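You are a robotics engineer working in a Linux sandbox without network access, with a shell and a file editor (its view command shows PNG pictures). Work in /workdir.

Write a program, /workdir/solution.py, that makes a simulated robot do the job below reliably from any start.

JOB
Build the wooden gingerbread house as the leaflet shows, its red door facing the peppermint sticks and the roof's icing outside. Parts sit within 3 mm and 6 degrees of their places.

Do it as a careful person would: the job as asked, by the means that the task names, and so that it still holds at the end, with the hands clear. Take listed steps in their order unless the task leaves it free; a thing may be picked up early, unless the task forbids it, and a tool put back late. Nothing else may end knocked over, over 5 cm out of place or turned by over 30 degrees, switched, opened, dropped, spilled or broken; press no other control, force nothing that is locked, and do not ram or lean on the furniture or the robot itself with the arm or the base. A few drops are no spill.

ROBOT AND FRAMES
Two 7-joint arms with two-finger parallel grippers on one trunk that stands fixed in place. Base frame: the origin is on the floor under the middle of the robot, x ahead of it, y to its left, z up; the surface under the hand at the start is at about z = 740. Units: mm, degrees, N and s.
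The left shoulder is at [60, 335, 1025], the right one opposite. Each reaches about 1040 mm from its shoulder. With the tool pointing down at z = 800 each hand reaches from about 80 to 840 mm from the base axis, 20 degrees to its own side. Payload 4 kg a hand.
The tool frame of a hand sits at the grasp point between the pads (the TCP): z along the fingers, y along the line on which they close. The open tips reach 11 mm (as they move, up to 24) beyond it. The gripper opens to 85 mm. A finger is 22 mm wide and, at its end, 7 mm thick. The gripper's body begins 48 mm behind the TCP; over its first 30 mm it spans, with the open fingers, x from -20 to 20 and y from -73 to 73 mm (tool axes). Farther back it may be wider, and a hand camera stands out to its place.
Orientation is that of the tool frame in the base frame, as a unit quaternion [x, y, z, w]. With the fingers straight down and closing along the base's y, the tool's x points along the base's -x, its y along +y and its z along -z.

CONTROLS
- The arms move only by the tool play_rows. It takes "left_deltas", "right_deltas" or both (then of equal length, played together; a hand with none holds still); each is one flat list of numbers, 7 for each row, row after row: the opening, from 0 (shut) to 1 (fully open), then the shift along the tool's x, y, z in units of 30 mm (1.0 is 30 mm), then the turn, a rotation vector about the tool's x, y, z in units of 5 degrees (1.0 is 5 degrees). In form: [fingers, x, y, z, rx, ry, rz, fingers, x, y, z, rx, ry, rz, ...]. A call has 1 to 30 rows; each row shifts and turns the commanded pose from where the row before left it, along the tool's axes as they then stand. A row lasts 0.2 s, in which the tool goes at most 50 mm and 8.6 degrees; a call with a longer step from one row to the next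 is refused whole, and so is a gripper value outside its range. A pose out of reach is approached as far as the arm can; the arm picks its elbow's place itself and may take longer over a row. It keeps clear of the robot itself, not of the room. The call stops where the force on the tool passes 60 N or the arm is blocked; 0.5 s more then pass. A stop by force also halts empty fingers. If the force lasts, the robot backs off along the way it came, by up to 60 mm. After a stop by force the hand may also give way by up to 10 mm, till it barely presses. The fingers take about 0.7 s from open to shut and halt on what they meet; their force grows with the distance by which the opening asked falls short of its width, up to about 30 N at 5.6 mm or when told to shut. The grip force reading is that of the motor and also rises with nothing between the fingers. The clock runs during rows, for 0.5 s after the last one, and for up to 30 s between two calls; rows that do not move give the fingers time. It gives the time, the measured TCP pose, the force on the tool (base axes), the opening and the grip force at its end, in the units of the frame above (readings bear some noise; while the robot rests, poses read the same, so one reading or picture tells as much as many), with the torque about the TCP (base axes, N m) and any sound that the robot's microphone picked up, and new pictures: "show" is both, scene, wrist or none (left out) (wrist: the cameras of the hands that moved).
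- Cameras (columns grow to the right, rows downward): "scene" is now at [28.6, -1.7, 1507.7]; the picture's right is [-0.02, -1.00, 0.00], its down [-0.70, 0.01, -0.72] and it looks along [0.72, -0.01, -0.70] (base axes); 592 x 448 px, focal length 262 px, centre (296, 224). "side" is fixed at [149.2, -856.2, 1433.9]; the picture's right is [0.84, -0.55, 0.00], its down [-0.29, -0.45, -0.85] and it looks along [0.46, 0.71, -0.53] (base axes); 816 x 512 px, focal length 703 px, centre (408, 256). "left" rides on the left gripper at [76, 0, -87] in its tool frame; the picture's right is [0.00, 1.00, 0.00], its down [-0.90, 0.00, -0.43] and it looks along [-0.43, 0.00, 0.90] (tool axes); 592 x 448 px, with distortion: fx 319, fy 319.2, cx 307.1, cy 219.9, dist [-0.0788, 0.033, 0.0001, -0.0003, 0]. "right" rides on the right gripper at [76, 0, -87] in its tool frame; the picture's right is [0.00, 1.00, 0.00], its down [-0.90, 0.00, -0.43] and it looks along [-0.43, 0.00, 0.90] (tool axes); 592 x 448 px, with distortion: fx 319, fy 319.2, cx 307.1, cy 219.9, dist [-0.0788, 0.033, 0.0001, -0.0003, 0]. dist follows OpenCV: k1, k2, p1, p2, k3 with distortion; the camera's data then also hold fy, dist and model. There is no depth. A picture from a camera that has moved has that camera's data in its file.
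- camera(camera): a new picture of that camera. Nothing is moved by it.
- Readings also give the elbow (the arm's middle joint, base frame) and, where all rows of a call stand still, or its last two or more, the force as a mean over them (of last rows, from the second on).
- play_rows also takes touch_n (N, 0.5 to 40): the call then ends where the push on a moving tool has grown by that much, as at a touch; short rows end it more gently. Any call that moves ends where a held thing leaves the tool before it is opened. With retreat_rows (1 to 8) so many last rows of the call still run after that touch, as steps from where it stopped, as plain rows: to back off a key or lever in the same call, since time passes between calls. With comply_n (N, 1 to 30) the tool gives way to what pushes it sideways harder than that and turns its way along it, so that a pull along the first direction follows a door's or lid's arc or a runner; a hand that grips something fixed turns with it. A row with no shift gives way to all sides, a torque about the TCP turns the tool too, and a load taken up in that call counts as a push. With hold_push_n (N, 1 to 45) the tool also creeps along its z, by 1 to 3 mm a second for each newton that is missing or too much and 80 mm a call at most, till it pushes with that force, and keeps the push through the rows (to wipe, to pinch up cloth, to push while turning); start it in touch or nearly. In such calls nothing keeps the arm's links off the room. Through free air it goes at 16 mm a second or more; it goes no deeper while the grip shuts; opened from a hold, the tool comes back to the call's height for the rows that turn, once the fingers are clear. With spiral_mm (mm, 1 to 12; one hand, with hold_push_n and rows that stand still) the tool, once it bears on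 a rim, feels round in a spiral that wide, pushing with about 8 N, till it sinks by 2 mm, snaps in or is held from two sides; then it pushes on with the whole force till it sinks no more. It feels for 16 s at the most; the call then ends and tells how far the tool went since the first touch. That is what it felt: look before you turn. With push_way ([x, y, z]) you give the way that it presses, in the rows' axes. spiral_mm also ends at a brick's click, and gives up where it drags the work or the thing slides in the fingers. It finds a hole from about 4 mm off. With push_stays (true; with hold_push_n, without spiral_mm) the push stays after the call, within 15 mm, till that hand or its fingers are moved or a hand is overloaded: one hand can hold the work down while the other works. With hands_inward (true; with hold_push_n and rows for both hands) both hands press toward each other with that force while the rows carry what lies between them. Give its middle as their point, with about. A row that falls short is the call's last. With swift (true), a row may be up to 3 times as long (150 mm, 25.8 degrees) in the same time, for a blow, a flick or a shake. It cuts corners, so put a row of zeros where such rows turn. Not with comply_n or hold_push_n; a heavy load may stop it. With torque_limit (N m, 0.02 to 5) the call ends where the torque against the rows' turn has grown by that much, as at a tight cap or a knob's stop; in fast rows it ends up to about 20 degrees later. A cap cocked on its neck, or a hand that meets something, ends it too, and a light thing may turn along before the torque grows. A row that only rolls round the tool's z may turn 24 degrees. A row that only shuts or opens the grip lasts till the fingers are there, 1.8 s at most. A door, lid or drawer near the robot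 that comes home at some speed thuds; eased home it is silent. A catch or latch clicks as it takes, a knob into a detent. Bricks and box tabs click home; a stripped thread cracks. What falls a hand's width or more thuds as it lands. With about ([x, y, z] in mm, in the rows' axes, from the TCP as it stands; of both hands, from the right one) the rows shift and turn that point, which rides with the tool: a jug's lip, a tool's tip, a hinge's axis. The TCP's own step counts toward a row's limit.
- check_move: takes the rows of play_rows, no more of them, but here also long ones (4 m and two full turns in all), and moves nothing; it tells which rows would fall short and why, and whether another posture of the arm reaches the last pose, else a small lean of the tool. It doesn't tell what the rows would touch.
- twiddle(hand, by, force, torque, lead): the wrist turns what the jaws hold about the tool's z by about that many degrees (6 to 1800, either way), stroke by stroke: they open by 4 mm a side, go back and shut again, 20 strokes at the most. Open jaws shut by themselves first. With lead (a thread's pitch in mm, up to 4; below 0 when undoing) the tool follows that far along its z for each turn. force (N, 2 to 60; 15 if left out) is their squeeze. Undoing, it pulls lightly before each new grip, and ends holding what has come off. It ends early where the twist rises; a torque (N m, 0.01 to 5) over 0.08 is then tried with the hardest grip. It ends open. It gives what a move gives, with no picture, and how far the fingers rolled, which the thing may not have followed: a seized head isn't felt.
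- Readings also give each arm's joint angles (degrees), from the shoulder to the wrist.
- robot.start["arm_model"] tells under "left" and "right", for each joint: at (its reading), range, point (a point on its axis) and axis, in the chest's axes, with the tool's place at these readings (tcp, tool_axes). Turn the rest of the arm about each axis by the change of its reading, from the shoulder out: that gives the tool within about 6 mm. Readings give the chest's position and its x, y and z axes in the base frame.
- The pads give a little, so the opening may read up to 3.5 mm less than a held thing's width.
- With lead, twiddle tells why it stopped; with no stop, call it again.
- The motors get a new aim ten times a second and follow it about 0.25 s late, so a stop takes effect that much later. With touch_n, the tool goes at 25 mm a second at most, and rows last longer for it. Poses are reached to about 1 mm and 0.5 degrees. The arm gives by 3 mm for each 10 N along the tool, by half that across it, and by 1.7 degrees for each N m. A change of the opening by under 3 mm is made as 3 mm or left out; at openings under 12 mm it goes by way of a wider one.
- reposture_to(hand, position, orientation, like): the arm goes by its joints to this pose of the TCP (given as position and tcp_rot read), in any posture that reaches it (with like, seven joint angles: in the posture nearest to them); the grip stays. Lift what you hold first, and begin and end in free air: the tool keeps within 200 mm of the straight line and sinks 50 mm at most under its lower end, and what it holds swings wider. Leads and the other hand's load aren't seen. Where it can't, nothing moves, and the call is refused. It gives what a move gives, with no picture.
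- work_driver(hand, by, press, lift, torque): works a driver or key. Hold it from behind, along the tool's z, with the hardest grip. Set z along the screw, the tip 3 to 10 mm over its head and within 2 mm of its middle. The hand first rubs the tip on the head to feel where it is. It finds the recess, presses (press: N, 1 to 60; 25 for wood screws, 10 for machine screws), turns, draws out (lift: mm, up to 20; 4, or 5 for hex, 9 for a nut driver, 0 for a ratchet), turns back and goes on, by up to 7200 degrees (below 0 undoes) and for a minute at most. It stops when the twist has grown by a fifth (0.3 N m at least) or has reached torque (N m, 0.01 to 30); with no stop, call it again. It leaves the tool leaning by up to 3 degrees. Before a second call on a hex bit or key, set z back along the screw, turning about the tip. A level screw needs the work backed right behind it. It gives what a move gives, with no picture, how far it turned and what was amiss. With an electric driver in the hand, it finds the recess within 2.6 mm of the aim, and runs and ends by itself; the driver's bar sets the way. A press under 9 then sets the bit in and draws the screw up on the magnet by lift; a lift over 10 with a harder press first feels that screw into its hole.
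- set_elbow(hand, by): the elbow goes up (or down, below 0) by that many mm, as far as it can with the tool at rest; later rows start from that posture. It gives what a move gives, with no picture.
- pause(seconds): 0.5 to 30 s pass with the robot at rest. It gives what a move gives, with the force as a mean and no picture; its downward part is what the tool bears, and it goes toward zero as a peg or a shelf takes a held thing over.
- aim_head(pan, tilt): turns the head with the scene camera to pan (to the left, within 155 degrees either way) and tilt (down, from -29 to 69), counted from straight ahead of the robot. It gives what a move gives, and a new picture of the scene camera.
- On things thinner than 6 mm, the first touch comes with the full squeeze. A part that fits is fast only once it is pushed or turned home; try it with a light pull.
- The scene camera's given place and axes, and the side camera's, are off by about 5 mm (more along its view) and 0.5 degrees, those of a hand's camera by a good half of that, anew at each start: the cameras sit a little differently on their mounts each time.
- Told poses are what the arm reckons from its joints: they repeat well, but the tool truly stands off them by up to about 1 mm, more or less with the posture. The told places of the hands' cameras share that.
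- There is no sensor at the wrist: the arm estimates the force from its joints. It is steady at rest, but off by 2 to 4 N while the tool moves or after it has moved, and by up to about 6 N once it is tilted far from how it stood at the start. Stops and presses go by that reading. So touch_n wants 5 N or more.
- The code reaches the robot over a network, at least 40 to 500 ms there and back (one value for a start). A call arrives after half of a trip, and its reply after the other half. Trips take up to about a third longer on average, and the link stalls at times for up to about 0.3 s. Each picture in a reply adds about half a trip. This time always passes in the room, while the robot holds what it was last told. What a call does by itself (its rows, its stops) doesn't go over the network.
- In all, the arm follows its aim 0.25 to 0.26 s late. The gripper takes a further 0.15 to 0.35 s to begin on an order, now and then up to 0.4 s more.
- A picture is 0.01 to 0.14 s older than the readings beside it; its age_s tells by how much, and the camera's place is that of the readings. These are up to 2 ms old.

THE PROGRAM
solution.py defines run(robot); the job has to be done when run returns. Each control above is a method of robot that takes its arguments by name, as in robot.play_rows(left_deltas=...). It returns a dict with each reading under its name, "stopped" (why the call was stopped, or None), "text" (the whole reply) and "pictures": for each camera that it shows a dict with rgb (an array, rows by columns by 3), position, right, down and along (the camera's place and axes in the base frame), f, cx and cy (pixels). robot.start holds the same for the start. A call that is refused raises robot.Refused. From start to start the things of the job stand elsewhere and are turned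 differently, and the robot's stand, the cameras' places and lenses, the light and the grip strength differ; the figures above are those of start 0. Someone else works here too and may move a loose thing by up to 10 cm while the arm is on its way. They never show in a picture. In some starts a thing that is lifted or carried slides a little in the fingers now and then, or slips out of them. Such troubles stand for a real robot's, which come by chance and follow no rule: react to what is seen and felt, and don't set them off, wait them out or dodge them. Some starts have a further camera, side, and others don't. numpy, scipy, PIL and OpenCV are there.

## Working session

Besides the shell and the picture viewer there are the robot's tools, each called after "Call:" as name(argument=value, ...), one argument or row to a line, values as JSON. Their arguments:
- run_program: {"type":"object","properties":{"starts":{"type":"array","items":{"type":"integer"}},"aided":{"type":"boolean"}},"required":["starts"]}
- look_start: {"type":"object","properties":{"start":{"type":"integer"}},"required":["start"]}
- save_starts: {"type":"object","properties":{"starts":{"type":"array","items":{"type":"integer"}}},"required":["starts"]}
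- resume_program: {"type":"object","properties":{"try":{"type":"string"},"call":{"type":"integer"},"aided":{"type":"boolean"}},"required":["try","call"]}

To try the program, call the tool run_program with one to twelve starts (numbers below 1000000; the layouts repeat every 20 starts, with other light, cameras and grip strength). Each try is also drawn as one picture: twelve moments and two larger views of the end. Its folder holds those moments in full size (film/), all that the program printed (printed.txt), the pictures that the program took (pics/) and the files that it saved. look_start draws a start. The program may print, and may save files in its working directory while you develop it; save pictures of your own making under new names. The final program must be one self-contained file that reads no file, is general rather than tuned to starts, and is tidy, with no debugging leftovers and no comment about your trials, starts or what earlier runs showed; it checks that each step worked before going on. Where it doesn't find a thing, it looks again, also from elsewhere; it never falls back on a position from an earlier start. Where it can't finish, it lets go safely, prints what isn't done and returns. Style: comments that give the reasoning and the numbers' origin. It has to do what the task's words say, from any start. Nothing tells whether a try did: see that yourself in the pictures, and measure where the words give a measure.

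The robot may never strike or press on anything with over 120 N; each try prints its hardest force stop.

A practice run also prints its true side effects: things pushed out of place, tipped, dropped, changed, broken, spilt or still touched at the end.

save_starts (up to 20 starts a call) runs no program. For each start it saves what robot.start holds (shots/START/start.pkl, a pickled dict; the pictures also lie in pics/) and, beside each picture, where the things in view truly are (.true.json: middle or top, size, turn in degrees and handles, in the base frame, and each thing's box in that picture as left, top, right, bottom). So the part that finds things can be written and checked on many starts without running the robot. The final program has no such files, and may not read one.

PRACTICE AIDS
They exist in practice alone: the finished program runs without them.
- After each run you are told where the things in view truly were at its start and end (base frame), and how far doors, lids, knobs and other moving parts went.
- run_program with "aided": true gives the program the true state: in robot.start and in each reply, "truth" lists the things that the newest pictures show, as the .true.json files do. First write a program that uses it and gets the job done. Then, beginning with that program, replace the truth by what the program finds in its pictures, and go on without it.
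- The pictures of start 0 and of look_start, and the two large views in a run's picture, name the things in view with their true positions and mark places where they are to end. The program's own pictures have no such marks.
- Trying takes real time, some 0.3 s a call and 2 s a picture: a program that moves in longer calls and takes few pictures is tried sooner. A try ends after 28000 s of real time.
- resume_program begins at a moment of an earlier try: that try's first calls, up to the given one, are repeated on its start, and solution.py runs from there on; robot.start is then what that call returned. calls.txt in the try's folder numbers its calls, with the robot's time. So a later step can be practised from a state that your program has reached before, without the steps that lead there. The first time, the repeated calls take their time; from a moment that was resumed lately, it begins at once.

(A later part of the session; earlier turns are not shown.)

View /workdir/runs/074_start251/film.png

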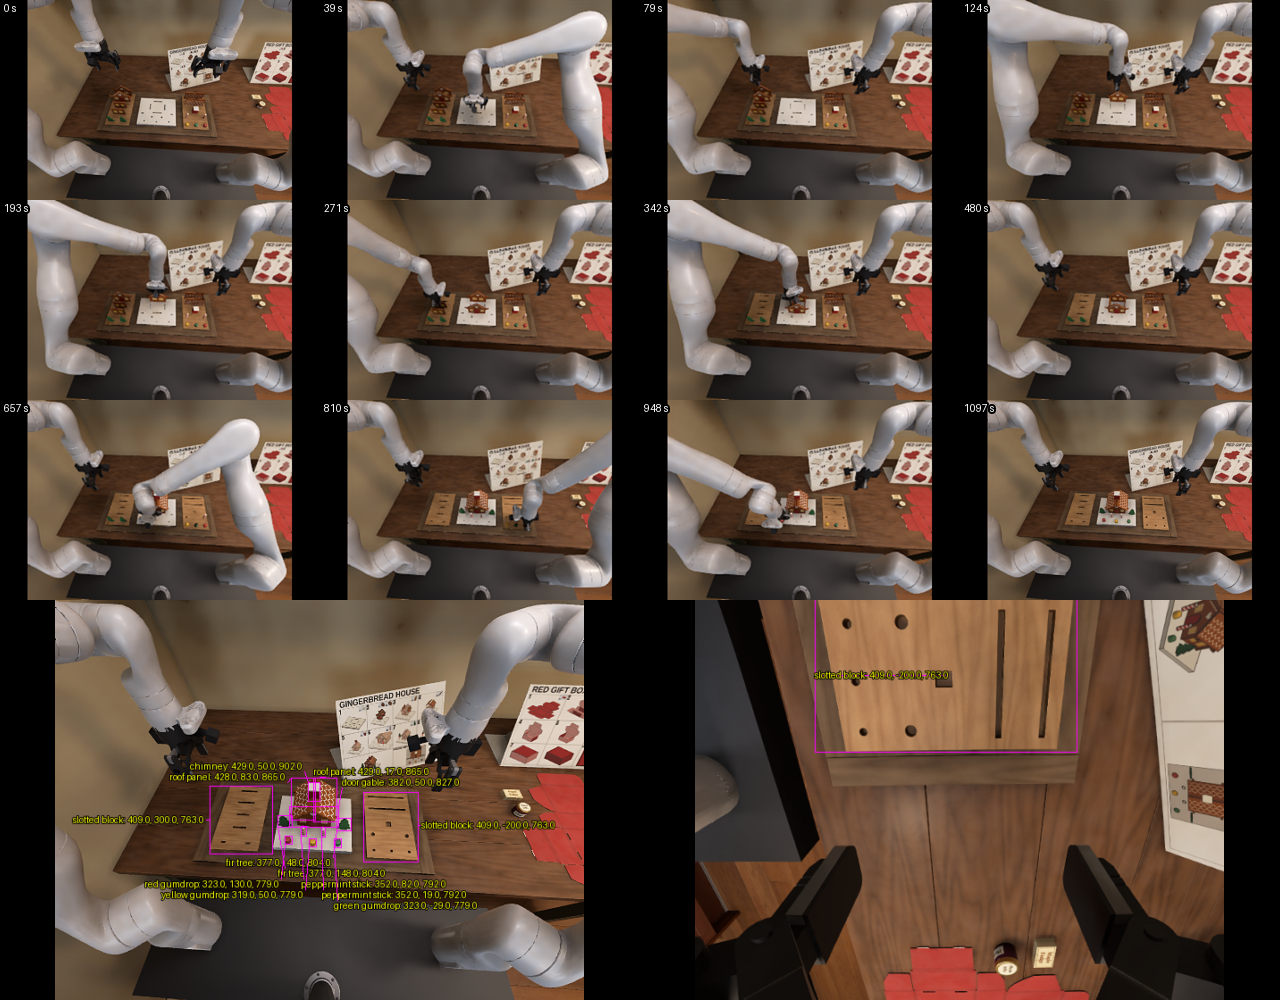

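Call:
run_program(
  starts=[260,261,262,263,264,265,266,267,268,269],
)

```text
start 260: the program ran to its end; ended at 722 s after 428 calls; force stops 0; side effects: none; picture: runs/075_start260/film.png
truly, at the start (base frame, mm): door gable middle [562.0, 250.0, 825.0], turned -90.0 degrees; window gable middle [614.0, 250.0, 825.0], turned -90.0 degrees; side wall panel middle [514.0, 250.0, 799.0], turned -90.0 degrees; side wall panel middle [464.0, 250.0, 799.0], turned -90.0 degrees; roof panel middle [617.0, -250.0, 801.0], turned -90.0 degrees; roof panel middle [567.0, -250.0, 801.0], turned -90.0 degrees; chimney middle [504.0, -250.0, 792.0], turned -90.0 degrees; fir tree middle [409.0, 290.0, 802.0], turned -90.0 degrees; fir tree middle [409.0, 210.0, 802.0], turned -90.0 degrees; peppermint stick middle [464.0, -195.0, 790.0], turned -90.0 degrees; peppermint stick middle [464.0, -305.0, 790.0], turned -90.0 degrees; red gumdrop middle [409.0, -305.0, 777.0], turned -90.0 degrees; yellow gumdrop middle [409.0, -195.0, 777.0], turned -90.0 degrees; green gumdrop middle [409.0, -250.0, 777.0], turned -90.0 degrees; slotted block middle [509.0, 250.0, 763.0], turned -90.0 degrees; snow base middle [499.0, 0.0, 764.0], turned -90.0 degrees
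truly, at the end (base frame, mm): door gable middle [482.0, 0.0, 827.0], turned -90.0 degrees; window gable middle [574.0, 0.0, 827.0], turned -90.0 degrees; side wall panel middle [529.0, -50.0, 801.0], turned -180.0 degrees; side wall panel middle [529.0, 50.0, 801.0], turned 180.0 degrees; roof panel middle [530.0, 33.0, 865.0], turned 180.0 degrees; roof panel middle [529.0, -33.0, 865.0], turned 0.0 degrees; chimney middle [529.0, 0.0, 902.0], turned -90.0 degrees; fir tree middle [477.0, -98.0, 804.0], turned -90.0 degrees; fir tree middle [477.0, 98.0, 804.0], turned -90.0 degrees; peppermint stick middle [452.0, 32.0, 792.0], turned 0.0 degrees; peppermint stick middle [452.0, -32.0, 792.0], turned 0.0 degrees; red gumdrop middle [423.0, 80.0, 779.0], turned -30.0 degrees; yellow gumdrop middle [419.0, 0.0, 779.0], turned 0.0 degrees; green gumdrop middle [423.0, -80.0, 779.0], turned 15.0 degrees; slotted block middle [509.0, 250.0, 763.0], turned -90.0 degrees; slotted block middle [509.0, -250.0, 763.0], turned -90.0 degrees
The house is built.

start 261: the program ran to its end; ended at 606 s after 426 calls; force stops 0; side effects: none; picture: runs/075_start261/film.png
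truly, at the start (base frame, mm): door gable middle [462.0, 250.0, 825.0], turned -90.0 degrees; window gable middle [514.0, 250.0, 825.0], turned -90.0 degrees; side wall panel middle [414.0, 250.0, 799.0], turned -90.0 degrees; side wall panel middle [364.0, 250.0, 799.0], turned -90.0 degrees; roof panel middle [517.0, -250.0, 801.0], turned -90.0 degrees; roof panel middle [467.0, -250.0, 801.0], turned -90.0 degrees; chimney middle [404.0, -250.0, 792.0], turned -90.0 degrees; fir tree middle [309.0, 290.0, 802.0], turned -90.0 degrees; fir tree middle [309.0, 210.0, 802.0], turned -90.0 degrees; peppermint stick middle [364.0, -195.0, 790.0], turned -90.0 degrees; peppermint stick middle [364.0, -305.0, 790.0], turned -90.0 degrees; red gumdrop middle [309.0, -305.0, 777.0], turned -90.0 degrees; yellow gumdrop middle [309.0, -195.0, 777.0], turned -90.0 degrees; green gumdrop middle [309.0, -250.0, 777.0], turned -90.0 degrees; slotted block middle [409.0, 250.0, 763.0], turned -90.0 degrees; slotted block middle [409.0, -250.0, 763.0], turned -90.0 degrees
truly, at the end (base frame, mm): door gable middle [382.0, 0.0, 827.0], turned -90.0 degrees; window gable middle [474.0, 0.0, 827.0], turned -90.0 degrees; side wall panel middle [429.0, -50.0, 801.0], turned 180.0 degrees; side wall panel middle [429.0, 50.0, 801.0], turned 180.0 degrees; roof panel middle [430.0, 33.0, 865.0], turned 180.0 degrees; roof panel middle [428.0, -33.0, 865.0], turned 0.0 degrees; chimney middle [429.0, 0.0, 902.0], turned -90.0 degrees; fir tree middle [377.0, -98.0, 804.0], turned -90.0 degrees; fir tree middle [377.0, 99.0, 804.0], turned -90.0 degrees; peppermint stick middle [352.0, 32.0, 792.0], turned 0.0 degrees; peppermint stick middle [352.0, -32.0, 792.0], turned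 0.0 degrees; red gumdrop middle [323.0, 80.0, 779.0], turned -30.0 degrees; yellow gumdrop middle [319.0, 0.0, 779.0], turned 0.0 degrees; green gumdrop middle [323.0, -80.0, 779.0], turned 15.0 degrees; slotted block middle [409.0, 250.0, 763.0], turned -90.0 degrees; slotted block middle [409.0, -250.0, 763.0], turned -90.0 degrees
The house is built.

start 262: the program ran to its end; ended at 646 s after 426 calls; force stops 0; side effects: none; picture: runs/075_start262/film.png
truly, at the start (base frame, mm): door gable middle [462.0, 200.0, 825.0], turned -90.0 degrees; window gable middle [514.0, 200.0, 825.0], turned -90.0 degrees; side wall panel middle [414.0, 200.0, 799.0], turned -90.0 degrees; side wall panel middle [364.0, 200.0, 799.0], turned -90.0 degrees; roof panel middle [517.0, -300.0, 801.0], turned -90.0 degrees; roof panel middle [467.0, -300.0, 801.0], turned -90.0 degrees; chimney middle [404.0, -300.0, 792.0], turned -90.0 degrees; fir tree middle [309.0, 240.0, 802.0], turned -90.0 degrees; fir tree middle [309.0, 160.0, 802.0], turned -90.0 degrees; peppermint stick middle [364.0, -245.0, 790.0], turned -90.0 degrees; peppermint stick middle [364.0, -355.0, 790.0], turned -90.0 degrees; red gumdrop middle [309.0, -355.0, 777.0], turned -90.0 degrees; yellow gumdrop middle [309.0, -245.0, 777.0], turned -90.0 degrees; green gumdrop middle [309.0, -300.0, 777.0], turned -90.0 degrees; slotted block middle [409.0, 200.0, 763.0], turned -90.0 degrees; slotted block middle [409.0, -300.0, 763.0], turned -90.0 degrees
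truly, at the end (base frame, mm): door gable middle [382.0, -50.0, 827.0], turned -90.0 degrees; window gable middle [474.0, -50.0, 827.0], turned -90.0 degrees; side wall panel middle [429.0, -100.0, 801.0], turned 180.0 degrees; side wall panel middle [429.0, 0.0, 801.0], turned 179.0 degrees; roof panel middle [429.0, -17.0, 865.0], turned 180.0 degrees; roof panel middle [429.0, -83.0, 865.0], turned 0.0 degrees; chimney middle [430.0, -50.0, 902.0], turned -90.0 degrees; fir tree middle [377.0, -148.0, 804.0], turned -90.0 degrees; fir tree middle [377.0, 49.0, 804.0], turned -90.0 degrees; peppermint stick middle [352.0, -18.0, 792.0], turned 0.0 degrees; peppermint stick middle [352.0, -81.0, 792.0], turned 0.0 degrees; red gumdrop middle [323.0, 31.0, 779.0], turned -30.0 degrees; yellow gumdrop middle [319.0, -50.0, 779.0], turned 0.0 degrees; green gumdrop middle [323.0, -130.0, 779.0], turned 15.0 degrees; slotted block middle [409.0, -300.0, 763.0], turned -90.0 degrees; slotted block middle [409.0, 200.0, 763.0], turned -90.0 degrees
The house is built.

start 263: the program ran to its end; ended at 739 s after 432 calls; force stops 0; side effects: none; picture: runs/075_start263/film.png
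truly, at the start (base frame, mm): door gable middle [512.0, 350.0, 825.0], turned -90.0 degrees; window gable middle [564.0, 350.0, 825.0], turned -90.0 degrees; side wall panel middle [464.0, 350.0, 799.0], turned -90.0 degrees; side wall panel middle [414.0, 350.0, 799.0], turned -90.0 degrees; roof panel middle [567.0, -150.0, 801.0], turned -90.0 degrees; roof panel middle [517.0, -150.0, 801.0], turned -90.0 degrees; chimney middle [454.0, -150.0, 792.0], turned -90.0 degrees; fir tree middle [359.0, 390.0, 802.0], turned -90.0 degrees; fir tree middle [359.0, 310.0, 802.0], turned -90.0 degrees; peppermint stick middle [414.0, -95.0, 790.0], turned -90.0 degrees; peppermint stick middle [414.0, -205.0, 790.0], turned -90.0 degrees; red gumdrop middle [359.0, -205.0, 777.0], turned -90.0 degrees; yellow gumdrop middle [359.0, -95.0, 777.0], turned -90.0 degrees; green gumdrop middle [359.0, -150.0, 777.0], turned -90.0 degrees; slotted block middle [459.0, -150.0, 763.0], turned -90.0 degrees; slotted block middle [459.0, 350.0, 763.0], turned -90.0 degrees
truly, at the end (base frame, mm): door gable middle [432.0, 100.0, 827.0], turned -90.0 degrees; window gable middle [524.0, 100.0, 827.0], turned -90.0 degrees; side wall panel middle [479.0, 50.0, 801.0], turned 180.0 degrees; side wall panel middle [479.0, 150.0, 801.0], turned -180.0 degrees; roof panel middle [479.0, 133.0, 865.0], turned 180.0 degrees; roof panel middle [480.0, 67.0, 865.0], turned 0.0 degrees; chimney middle [479.0, 100.0, 902.0], turned -90.0 degrees; fir tree middle [427.0, 2.0, 804.0], turned -90.0 degrees; fir tree middle [427.0, 198.0, 804.0], turned -90.0 degrees; peppermint stick middle [402.0, 133.0, 792.0], turned 0.0 degrees; peppermint stick middle [402.0, 69.0, 792.0], turned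 0.0 degrees; red gumdrop middle [373.0, 180.0, 779.0], turned -30.0 degrees; yellow gumdrop middle [369.0, 101.0, 779.0], turned 0.0 degrees; green gumdrop middle [373.0, 21.0, 779.0], turned 15.0 degrees; slotted block middle [459.0, -150.0, 763.0], turned -90.0 degrees; slotted block middle [459.0, 350.0, 763.0], turned -90.0 degrees
The house is built.

start 264: the program ran to its end; ended at 627 s after 423 calls; force stops 0; side effects: none; picture: runs/075_start264/film.png
truly, at the start (base frame, mm): door gable middle [462.0, 250.0, 825.0], turned -90.0 degrees; window gable middle [514.0, 250.0, 825.0], turned -90.0 degrees; side wall panel middle [414.0, 250.0, 799.0], turned -90.0 degrees; side wall panel middle [364.0, 250.0, 799.0], turned -90.0 degrees; roof panel middle [517.0, -250.0, 801.0], turned -90.0 degrees; roof panel middle [467.0, -250.0, 801.0], turned -90.0 degrees; chimney middle [404.0, -250.0, 792.0], turned -90.0 degrees; fir tree middle [309.0, 290.0, 802.0], turned -90.0 degrees; fir tree middle [309.0, 210.0, 802.0], turned -90.0 degrees; peppermint stick middle [364.0, -195.0, 790.0], turned -90.0 degrees; peppermint stick middle [364.0, -305.0, 790.0], turned -90.0 degrees; red gumdrop middle [309.0, -305.0, 777.0], turned -90.0 degrees; yellow gumdrop middle [309.0, -195.0, 777.0], turned -90.0 degrees; green gumdrop middle [309.0, -250.0, 777.0], turned -90.0 degrees; slotted block middle [409.0, 250.0, 763.0], turned -90.0 degrees; slotted block middle [409.0, -250.0, 763.0], turned -90.0 degrees
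truly, at the end (base frame, mm): door gable middle [382.0, 0.0, 827.0], turned -90.0 degrees; window gable middle [474.0, 0.0, 827.0], turned -90.0 degrees; side wall panel middle [429.0, -50.0, 801.0], turned 180.0 degrees; side wall panel middle [429.0, 50.0, 801.0], turned 180.0 degrees; roof panel middle [430.0, 33.0, 865.0], turned -180.0 degrees; roof panel middle [429.0, -33.0, 865.0], turned 0.0 degrees; chimney middle [429.0, 0.0, 902.0], turned -90.0 degrees; fir tree middle [377.0, -98.0, 804.0], turned -90.0 degrees; fir tree middle [377.0, 98.0, 804.0], turned -90.0 degrees; peppermint stick middle [352.0, 32.0, 792.0], turned 0.0 degrees; peppermint stick middle [352.0, -31.0, 792.0], turned 0.0 degrees; red gumdrop middle [323.0, 80.0, 779.0], turned -30.0 degrees; yellow gumdrop middle [319.0, 0.0, 779.0], turned 0.0 degrees; green gumdrop middle [323.0, -80.0, 779.0], turned 15.0 degrees; slotted block middle [409.0, 250.0, 763.0], turned -90.0 degrees; slotted block middle [409.0, -250.0, 763.0], turned -90.0 degrees
The house is built.

start 265: the program ran to its end; ended at 699 s after 447 calls; force stops 0; side effects: none; picture: runs/075_start265/film.png
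truly, at the start (base frame, mm): door gable middle [512.0, 300.0, 825.0], turned -90.0 degrees; window gable middle [564.0, 300.0, 825.0], turned -90.0 degrees; side wall panel middle [464.0, 300.0, 799.0], turned -90.0 degrees; side wall panel middle [414.0, 300.0, 799.0], turned -90.0 degrees; roof panel middle [567.0, -200.0, 801.0], turned -90.0 degrees; roof panel middle [517.0, -200.0, 801.0], turned -90.0 degrees; chimney middle [454.0, -200.0, 792.0], turned -90.0 degrees; fir tree middle [359.0, 340.0, 802.0], turned -90.0 degrees; fir tree middle [359.0, 260.0, 802.0], turned -90.0 degrees; peppermint stick middle [414.0, -145.0, 790.0], turned -90.0 degrees; peppermint stick middle [414.0, -255.0, 790.0], turned -90.0 degrees; red gumdrop middle [359.0, -255.0, 777.0], turned -90.0 degrees; yellow gumdrop middle [359.0, -145.0, 777.0], turned -90.0 degrees; green gumdrop middle [359.0, -200.0, 777.0], turned -90.0 degrees; slotted block middle [459.0, 300.0, 763.0], turned -90.0 degrees; snow base middle [449.0, 50.0, 764.0], turned -90.0 degrees
truly, at the end (base frame, mm): door gable middle [433.0, 51.0, 827.0], turned -90.0 degrees; window gable middle [525.0, 50.0, 827.0], turned -90.0 degrees; side wall panel middle [479.0, 1.0, 801.0], turned 180.0 degrees; side wall panel middle [479.0, 100.0, 801.0], turned 180.0 degrees; roof panel middle [479.0, 83.0, 865.0], turned 180.0 degrees; roof panel middle [479.0, 18.0, 865.0], turned 0.0 degrees; chimney middle [479.0, 51.0, 902.0], turned -90.0 degrees; fir tree middle [427.0, -47.0, 804.0], turned -90.0 degrees; fir tree middle [427.0, 148.0, 804.0], turned -90.0 degrees; peppermint stick middle [402.0, 83.0, 792.0], turned 0.0 degrees; peppermint stick middle [402.0, 19.0, 792.0], turned 0.0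 degrees; red gumdrop middle [374.0, 130.0, 779.0], turned -30.0 degrees; yellow gumdrop middle [369.0, 51.0, 779.0], turned -1.0 degrees; green gumdrop middle [373.0, -29.0, 779.0], turned 15.0 degrees; slotted block middle [459.0, -200.0, 763.0], turned -90.0 degrees; slotted block middle [459.0, 300.0, 763.0], turned -90.0 degrees
The house is built.

start 266: the program ran to its end; ended at 588 s after 422 calls; force stops 0; side effects: none; picture: runs/075_start266/film.png
truly, at the start (base frame, mm): door gable middle [512.0, 300.0, 825.0], turned -90.0 degrees; window gable middle [564.0, 300.0, 825.0], turned -90.0 degrees; side wall panel middle [464.0, 300.0, 799.0], turned -90.0 degrees; side wall panel middle [414.0, 300.0, 799.0], turned -90.0 degrees; roof panel middle [567.0, -200.0, 801.0], turned -90.0 degrees; roof panel middle [517.0, -200.0, 801.0], turned -90.0 degrees; chimney middle [454.0, -200.0, 792.0], turned -90.0 degrees; fir tree middle [359.0, 340.0, 802.0], turned -90.0 degrees; fir tree middle [359.0, 260.0, 802.0], turned -90.0 degrees; peppermint stick middle [414.0, -145.0, 790.0], turned -90.0 degrees; peppermint stick middle [414.0, -255.0, 790.0], turned -90.0 degrees; red gumdrop middle [359.0, -255.0, 777.0], turned -90.0 degrees; yellow gumdrop middle [359.0, -145.0, 777.0], turned -90.0 degrees; green gumdrop middle [359.0, -200.0, 777.0], turned -90.0 degrees; slotted block middle [459.0, -200.0, 763.0], turned -90.0 degrees; slotted block middle [459.0, 300.0, 763.0], turned -90.0 degrees
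truly, at the end (base frame, mm): door gable middle [432.0, 50.0, 827.0], turned -90.0 degrees; window gable middle [524.0, 50.0, 827.0], turned -90.0 degrees; side wall panel middle [479.0, 0.0, 801.0], turned 180.0 degrees; side wall panel middle [479.0, 100.0, 801.0], turned 180.0 degrees; roof panel middle [479.0, 83.0, 865.0], turned -180.0 degrees; roof panel middle [479.0, 17.0, 865.0], turned 0.0 degrees; chimney middle [479.0, 50.0, 902.0], turned -90.0 degrees; fir tree middle [427.0, -48.0, 804.0], turned -90.0 degrees; fir tree middle [427.0, 148.0, 804.0], turned -90.0 degrees; peppermint stick middle [402.0, 82.0, 792.0], turned 0.0 degrees; peppermint stick middle [402.0, 18.0, 792.0], turned 0.0 degrees; red gumdrop middle [373.0, 130.0, 779.0], turned -30.0 degrees; yellow gumdrop middle [369.0, 50.0, 779.0], turned 1.0 degrees; green gumdrop middle [373.0, -30.0, 779.0], turned 15.0 degrees; slotted block middle [459.0, 300.0, 763.0], turned -90.0 degrees; slotted block middle [459.0, -200.0, 763.0], turned -90.0 degrees
The house is built.

start 267: the program ran to its end; ended at 845 s after 444 calls; force stops 0; side effects: none; picture: runs/075_start267/film.png
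truly, at the start (base frame, mm): door gable middle [512.0, 350.0, 825.0], turned -90.0 degrees; window gable middle [564.0, 350.0, 825.0], turned -90.0 degrees; side wall panel middle [464.0, 350.0, 799.0], turned -90.0 degrees; side wall panel middle [414.0, 350.0, 799.0], turned -90.0 degrees; roof panel middle [567.0, -150.0, 801.0], turned -90.0 degrees; roof panel middle [517.0, -150.0, 801.0], turned -90.0 degrees; chimney middle [454.0, -150.0, 792.0], turned -90.0 degrees; fir tree middle [359.0, 390.0, 802.0], turned -90.0 degrees; fir tree middle [359.0, 310.0, 802.0], turned -90.0 degrees; peppermint stick middle [414.0, -95.0, 790.0], turned -90.0 degrees; peppermint stick middle [414.0, -205.0, 790.0], turned -90.0 degrees; red gumdrop middle [359.0, -205.0, 777.0], turned -90.0 degrees; yellow gumdrop middle [359.0, -95.0, 777.0], turned -90.0 degrees; green gumdrop middle [359.0, -150.0, 777.0], turned -90.0 degrees; slotted block middle [459.0, -150.0, 763.0], turned -90.0 degrees; slotted block middle [459.0, 350.0, 763.0], turned -90.0 degrees
truly, at the end (base frame, mm): door gable middle [432.0, 100.0, 827.0], turned -90.0 degrees; window gable middle [524.0, 100.0, 827.0], turned -90.0 degrees; side wall panel middle [479.0, 50.0, 801.0], turned -180.0 degrees; side wall panel middle [479.0, 150.0, 801.0], turned 180.0 degrees; roof panel middle [480.0, 133.0, 865.0], turned -180.0 degrees; roof panel middle [480.0, 67.0, 865.0], turned 0.0 degrees; chimney middle [480.0, 100.0, 902.0], turned -90.0 degrees; fir tree middle [427.0, 2.0, 804.0], turned -90.0 degrees; fir tree middle [427.0, 198.0, 804.0], turned -90.0 degrees; peppermint stick middle [402.0, 132.0, 792.0], turned 0.0 degrees; peppermint stick middle [402.0, 68.0, 792.0], turned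 0.0 degrees; red gumdrop middle [373.0, 180.0, 779.0], turned -30.0 degrees; yellow gumdrop middle [369.0, 100.0, 779.0], turned 1.0 degrees; green gumdrop middle [373.0, 20.0, 779.0], turned 15.0 degrees; slotted block middle [459.0, -150.0, 763.0], turned -90.0 degrees; slotted block middle [459.0, 350.0, 763.0], turned -90.0 degrees
The house is built.

start 268: the program ran to its end; ended at 705 s after 431 calls; force stops 0; side effects: none; picture: runs/075_start268/film.png
truly, at the start (base frame, mm): door gable middle [512.0, 250.0, 825.0], turned -90.0 degrees; window gable middle [564.0, 250.0, 825.0], turned -90.0 degrees; side wall panel middle [464.0, 250.0, 799.0], turned -90.0 degrees; side wall panel middle [414.0, 250.0, 799.0], turned -90.0 degrees; roof panel middle [567.0, -250.0, 801.0], turned -90.0 degrees; roof panel middle [517.0, -250.0, 801.0], turned -90.0 degrees; chimney middle [454.0, -250.0, 792.0], turned -90.0 degrees; fir tree middle [359.0, 290.0, 802.0], turned -90.0 degrees; fir tree middle [359.0, 210.0, 802.0], turned -90.0 degrees; peppermint stick middle [414.0, -195.0, 790.0], turned -90.0 degrees; peppermint stick middle [414.0, -305.0, 790.0], turned -90.0 degrees; red gumdrop middle [359.0, -305.0, 777.0], turned -90.0 degrees; yellow gumdrop middle [359.0, -195.0, 777.0], turned -90.0 degrees; green gumdrop middle [359.0, -250.0, 777.0], turned -90.0 degrees; slotted block middle [459.0, -250.0, 763.0], turned -90.0 degrees; slotted block middle [459.0, 250.0, 763.0], turned -90.0 degrees
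truly, at the end (base frame, mm): door gable middle [432.0, 0.0, 827.0], turned -90.0 degrees; window gable middle [524.0, 0.0, 827.0], turned -90.0 degrees; side wall panel middle [479.0, -50.0, 801.0], turned 180.0 degrees; side wall panel middle [479.0, 51.0, 801.0], turned -180.0 degrees; roof panel middle [479.0, 33.0, 865.0], turned 180.0 degrees; roof panel middle [479.0, -33.0, 865.0], turned 0.0 degrees; chimney middle [479.0, 0.0, 902.0], turned -90.0 degrees; fir tree middle [427.0, -98.0, 804.0], turned -90.0 degrees; fir tree middle [427.0, 98.0, 804.0], turned -90.0 degrees; peppermint stick middle [402.0, 32.0, 792.0], turned 0.0 degrees; peppermint stick middle [402.0, -31.0, 792.0], turned 0.0 degrees; red gumdrop middle [373.0, 80.0, 779.0], turned -30.0 degrees; yellow gumdrop middle [369.0, 1.0, 779.0], turned 1.0 degrees; green gumdrop middle [373.0, -80.0, 779.0], turned 15.0 degrees; slotted block middle [459.0, 250.0, 763.0], turned -90.0 degrees; slotted block middle [459.0, -250.0, 763.0], turned -90.0 degrees
The house is built.

start 269: the program ran to its end; ended at 594 s after 418 calls; force stops 0; side effects: none; picture: runs/075_start269/film.png
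truly, at the start (base frame, mm): door gable middle [512.0, 200.0, 825.0], turned -90.0 degrees; window gable middle [564.0, 200.0, 825.0], turned -90.0 degrees; side wall panel middle [464.0, 200.0, 799.0], turned -90.0 degrees; side wall panel middle [414.0, 200.0, 799.0], turned -90.0 degrees; roof panel middle [567.0, -300.0, 801.0], turned -90.0 degrees; roof panel middle [517.0, -300.0, 801.0], turned -90.0 degrees; chimney middle [454.0, -300.0, 792.0], turned -90.0 degrees; fir tree middle [359.0, 240.0, 802.0], turned -90.0 degrees; fir tree middle [359.0, 160.0, 802.0], turned -90.0 degrees; peppermint stick middle [414.0, -245.0, 790.0], turned -90.0 degrees; peppermint stick middle [414.0, -355.0, 790.0], turned -90.0 degrees; red gumdrop middle [359.0, -355.0, 777.0], turned -90.0 degrees; yellow gumdrop middle [359.0, -245.0, 777.0], turned -90.0 degrees; green gumdrop middle [359.0, -300.0, 777.0], turned -90.0 degrees; slotted block middle [459.0, -300.0, 763.0], turned -90.0 degrees; slotted block middle [459.0, 200.0, 763.0], turned -90.0 degrees
truly, at the end (base frame, mm): door gable middle [432.0, -50.0, 827.0], turned -90.0 degrees; window gable middle [525.0, -50.0, 827.0], turned -90.0 degrees; side wall panel middle [479.0, -100.0, 801.0], turned 180.0 degrees; side wall panel middle [479.0, 0.0, 801.0], turned -180.0 degrees; roof panel middle [479.0, -17.0, 865.0], turned -180.0 degrees; roof panel middle [478.0, -83.0, 865.0], turned 0.0 degrees; chimney middle [479.0, -50.0, 902.0], turned -90.0 degrees; fir tree middle [427.0, -148.0, 804.0], turned -90.0 degrees; fir tree middle [427.0, 49.0, 804.0], turned -90.0 degrees; peppermint stick middle [402.0, -17.0, 792.0], turned -1.0 degrees; peppermint stick middle [402.0, -82.0, 792.0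], turned 0.0 degrees; red gumdrop middle [373.0, 30.0, 779.0], turned -30.0 degrees; yellow gumdrop middle [369.0, -50.0, 779.0], turned 0.0 degrees; green gumdrop middle [373.0, -130.0, 779.0], turned 15.0 degrees; slotted block middle [459.0, 200.0, 763.0], turned -90.0 degrees; slotted block middle [459.0, -300.0, 763.0], turned -90.0 degrees
The house is built.
```

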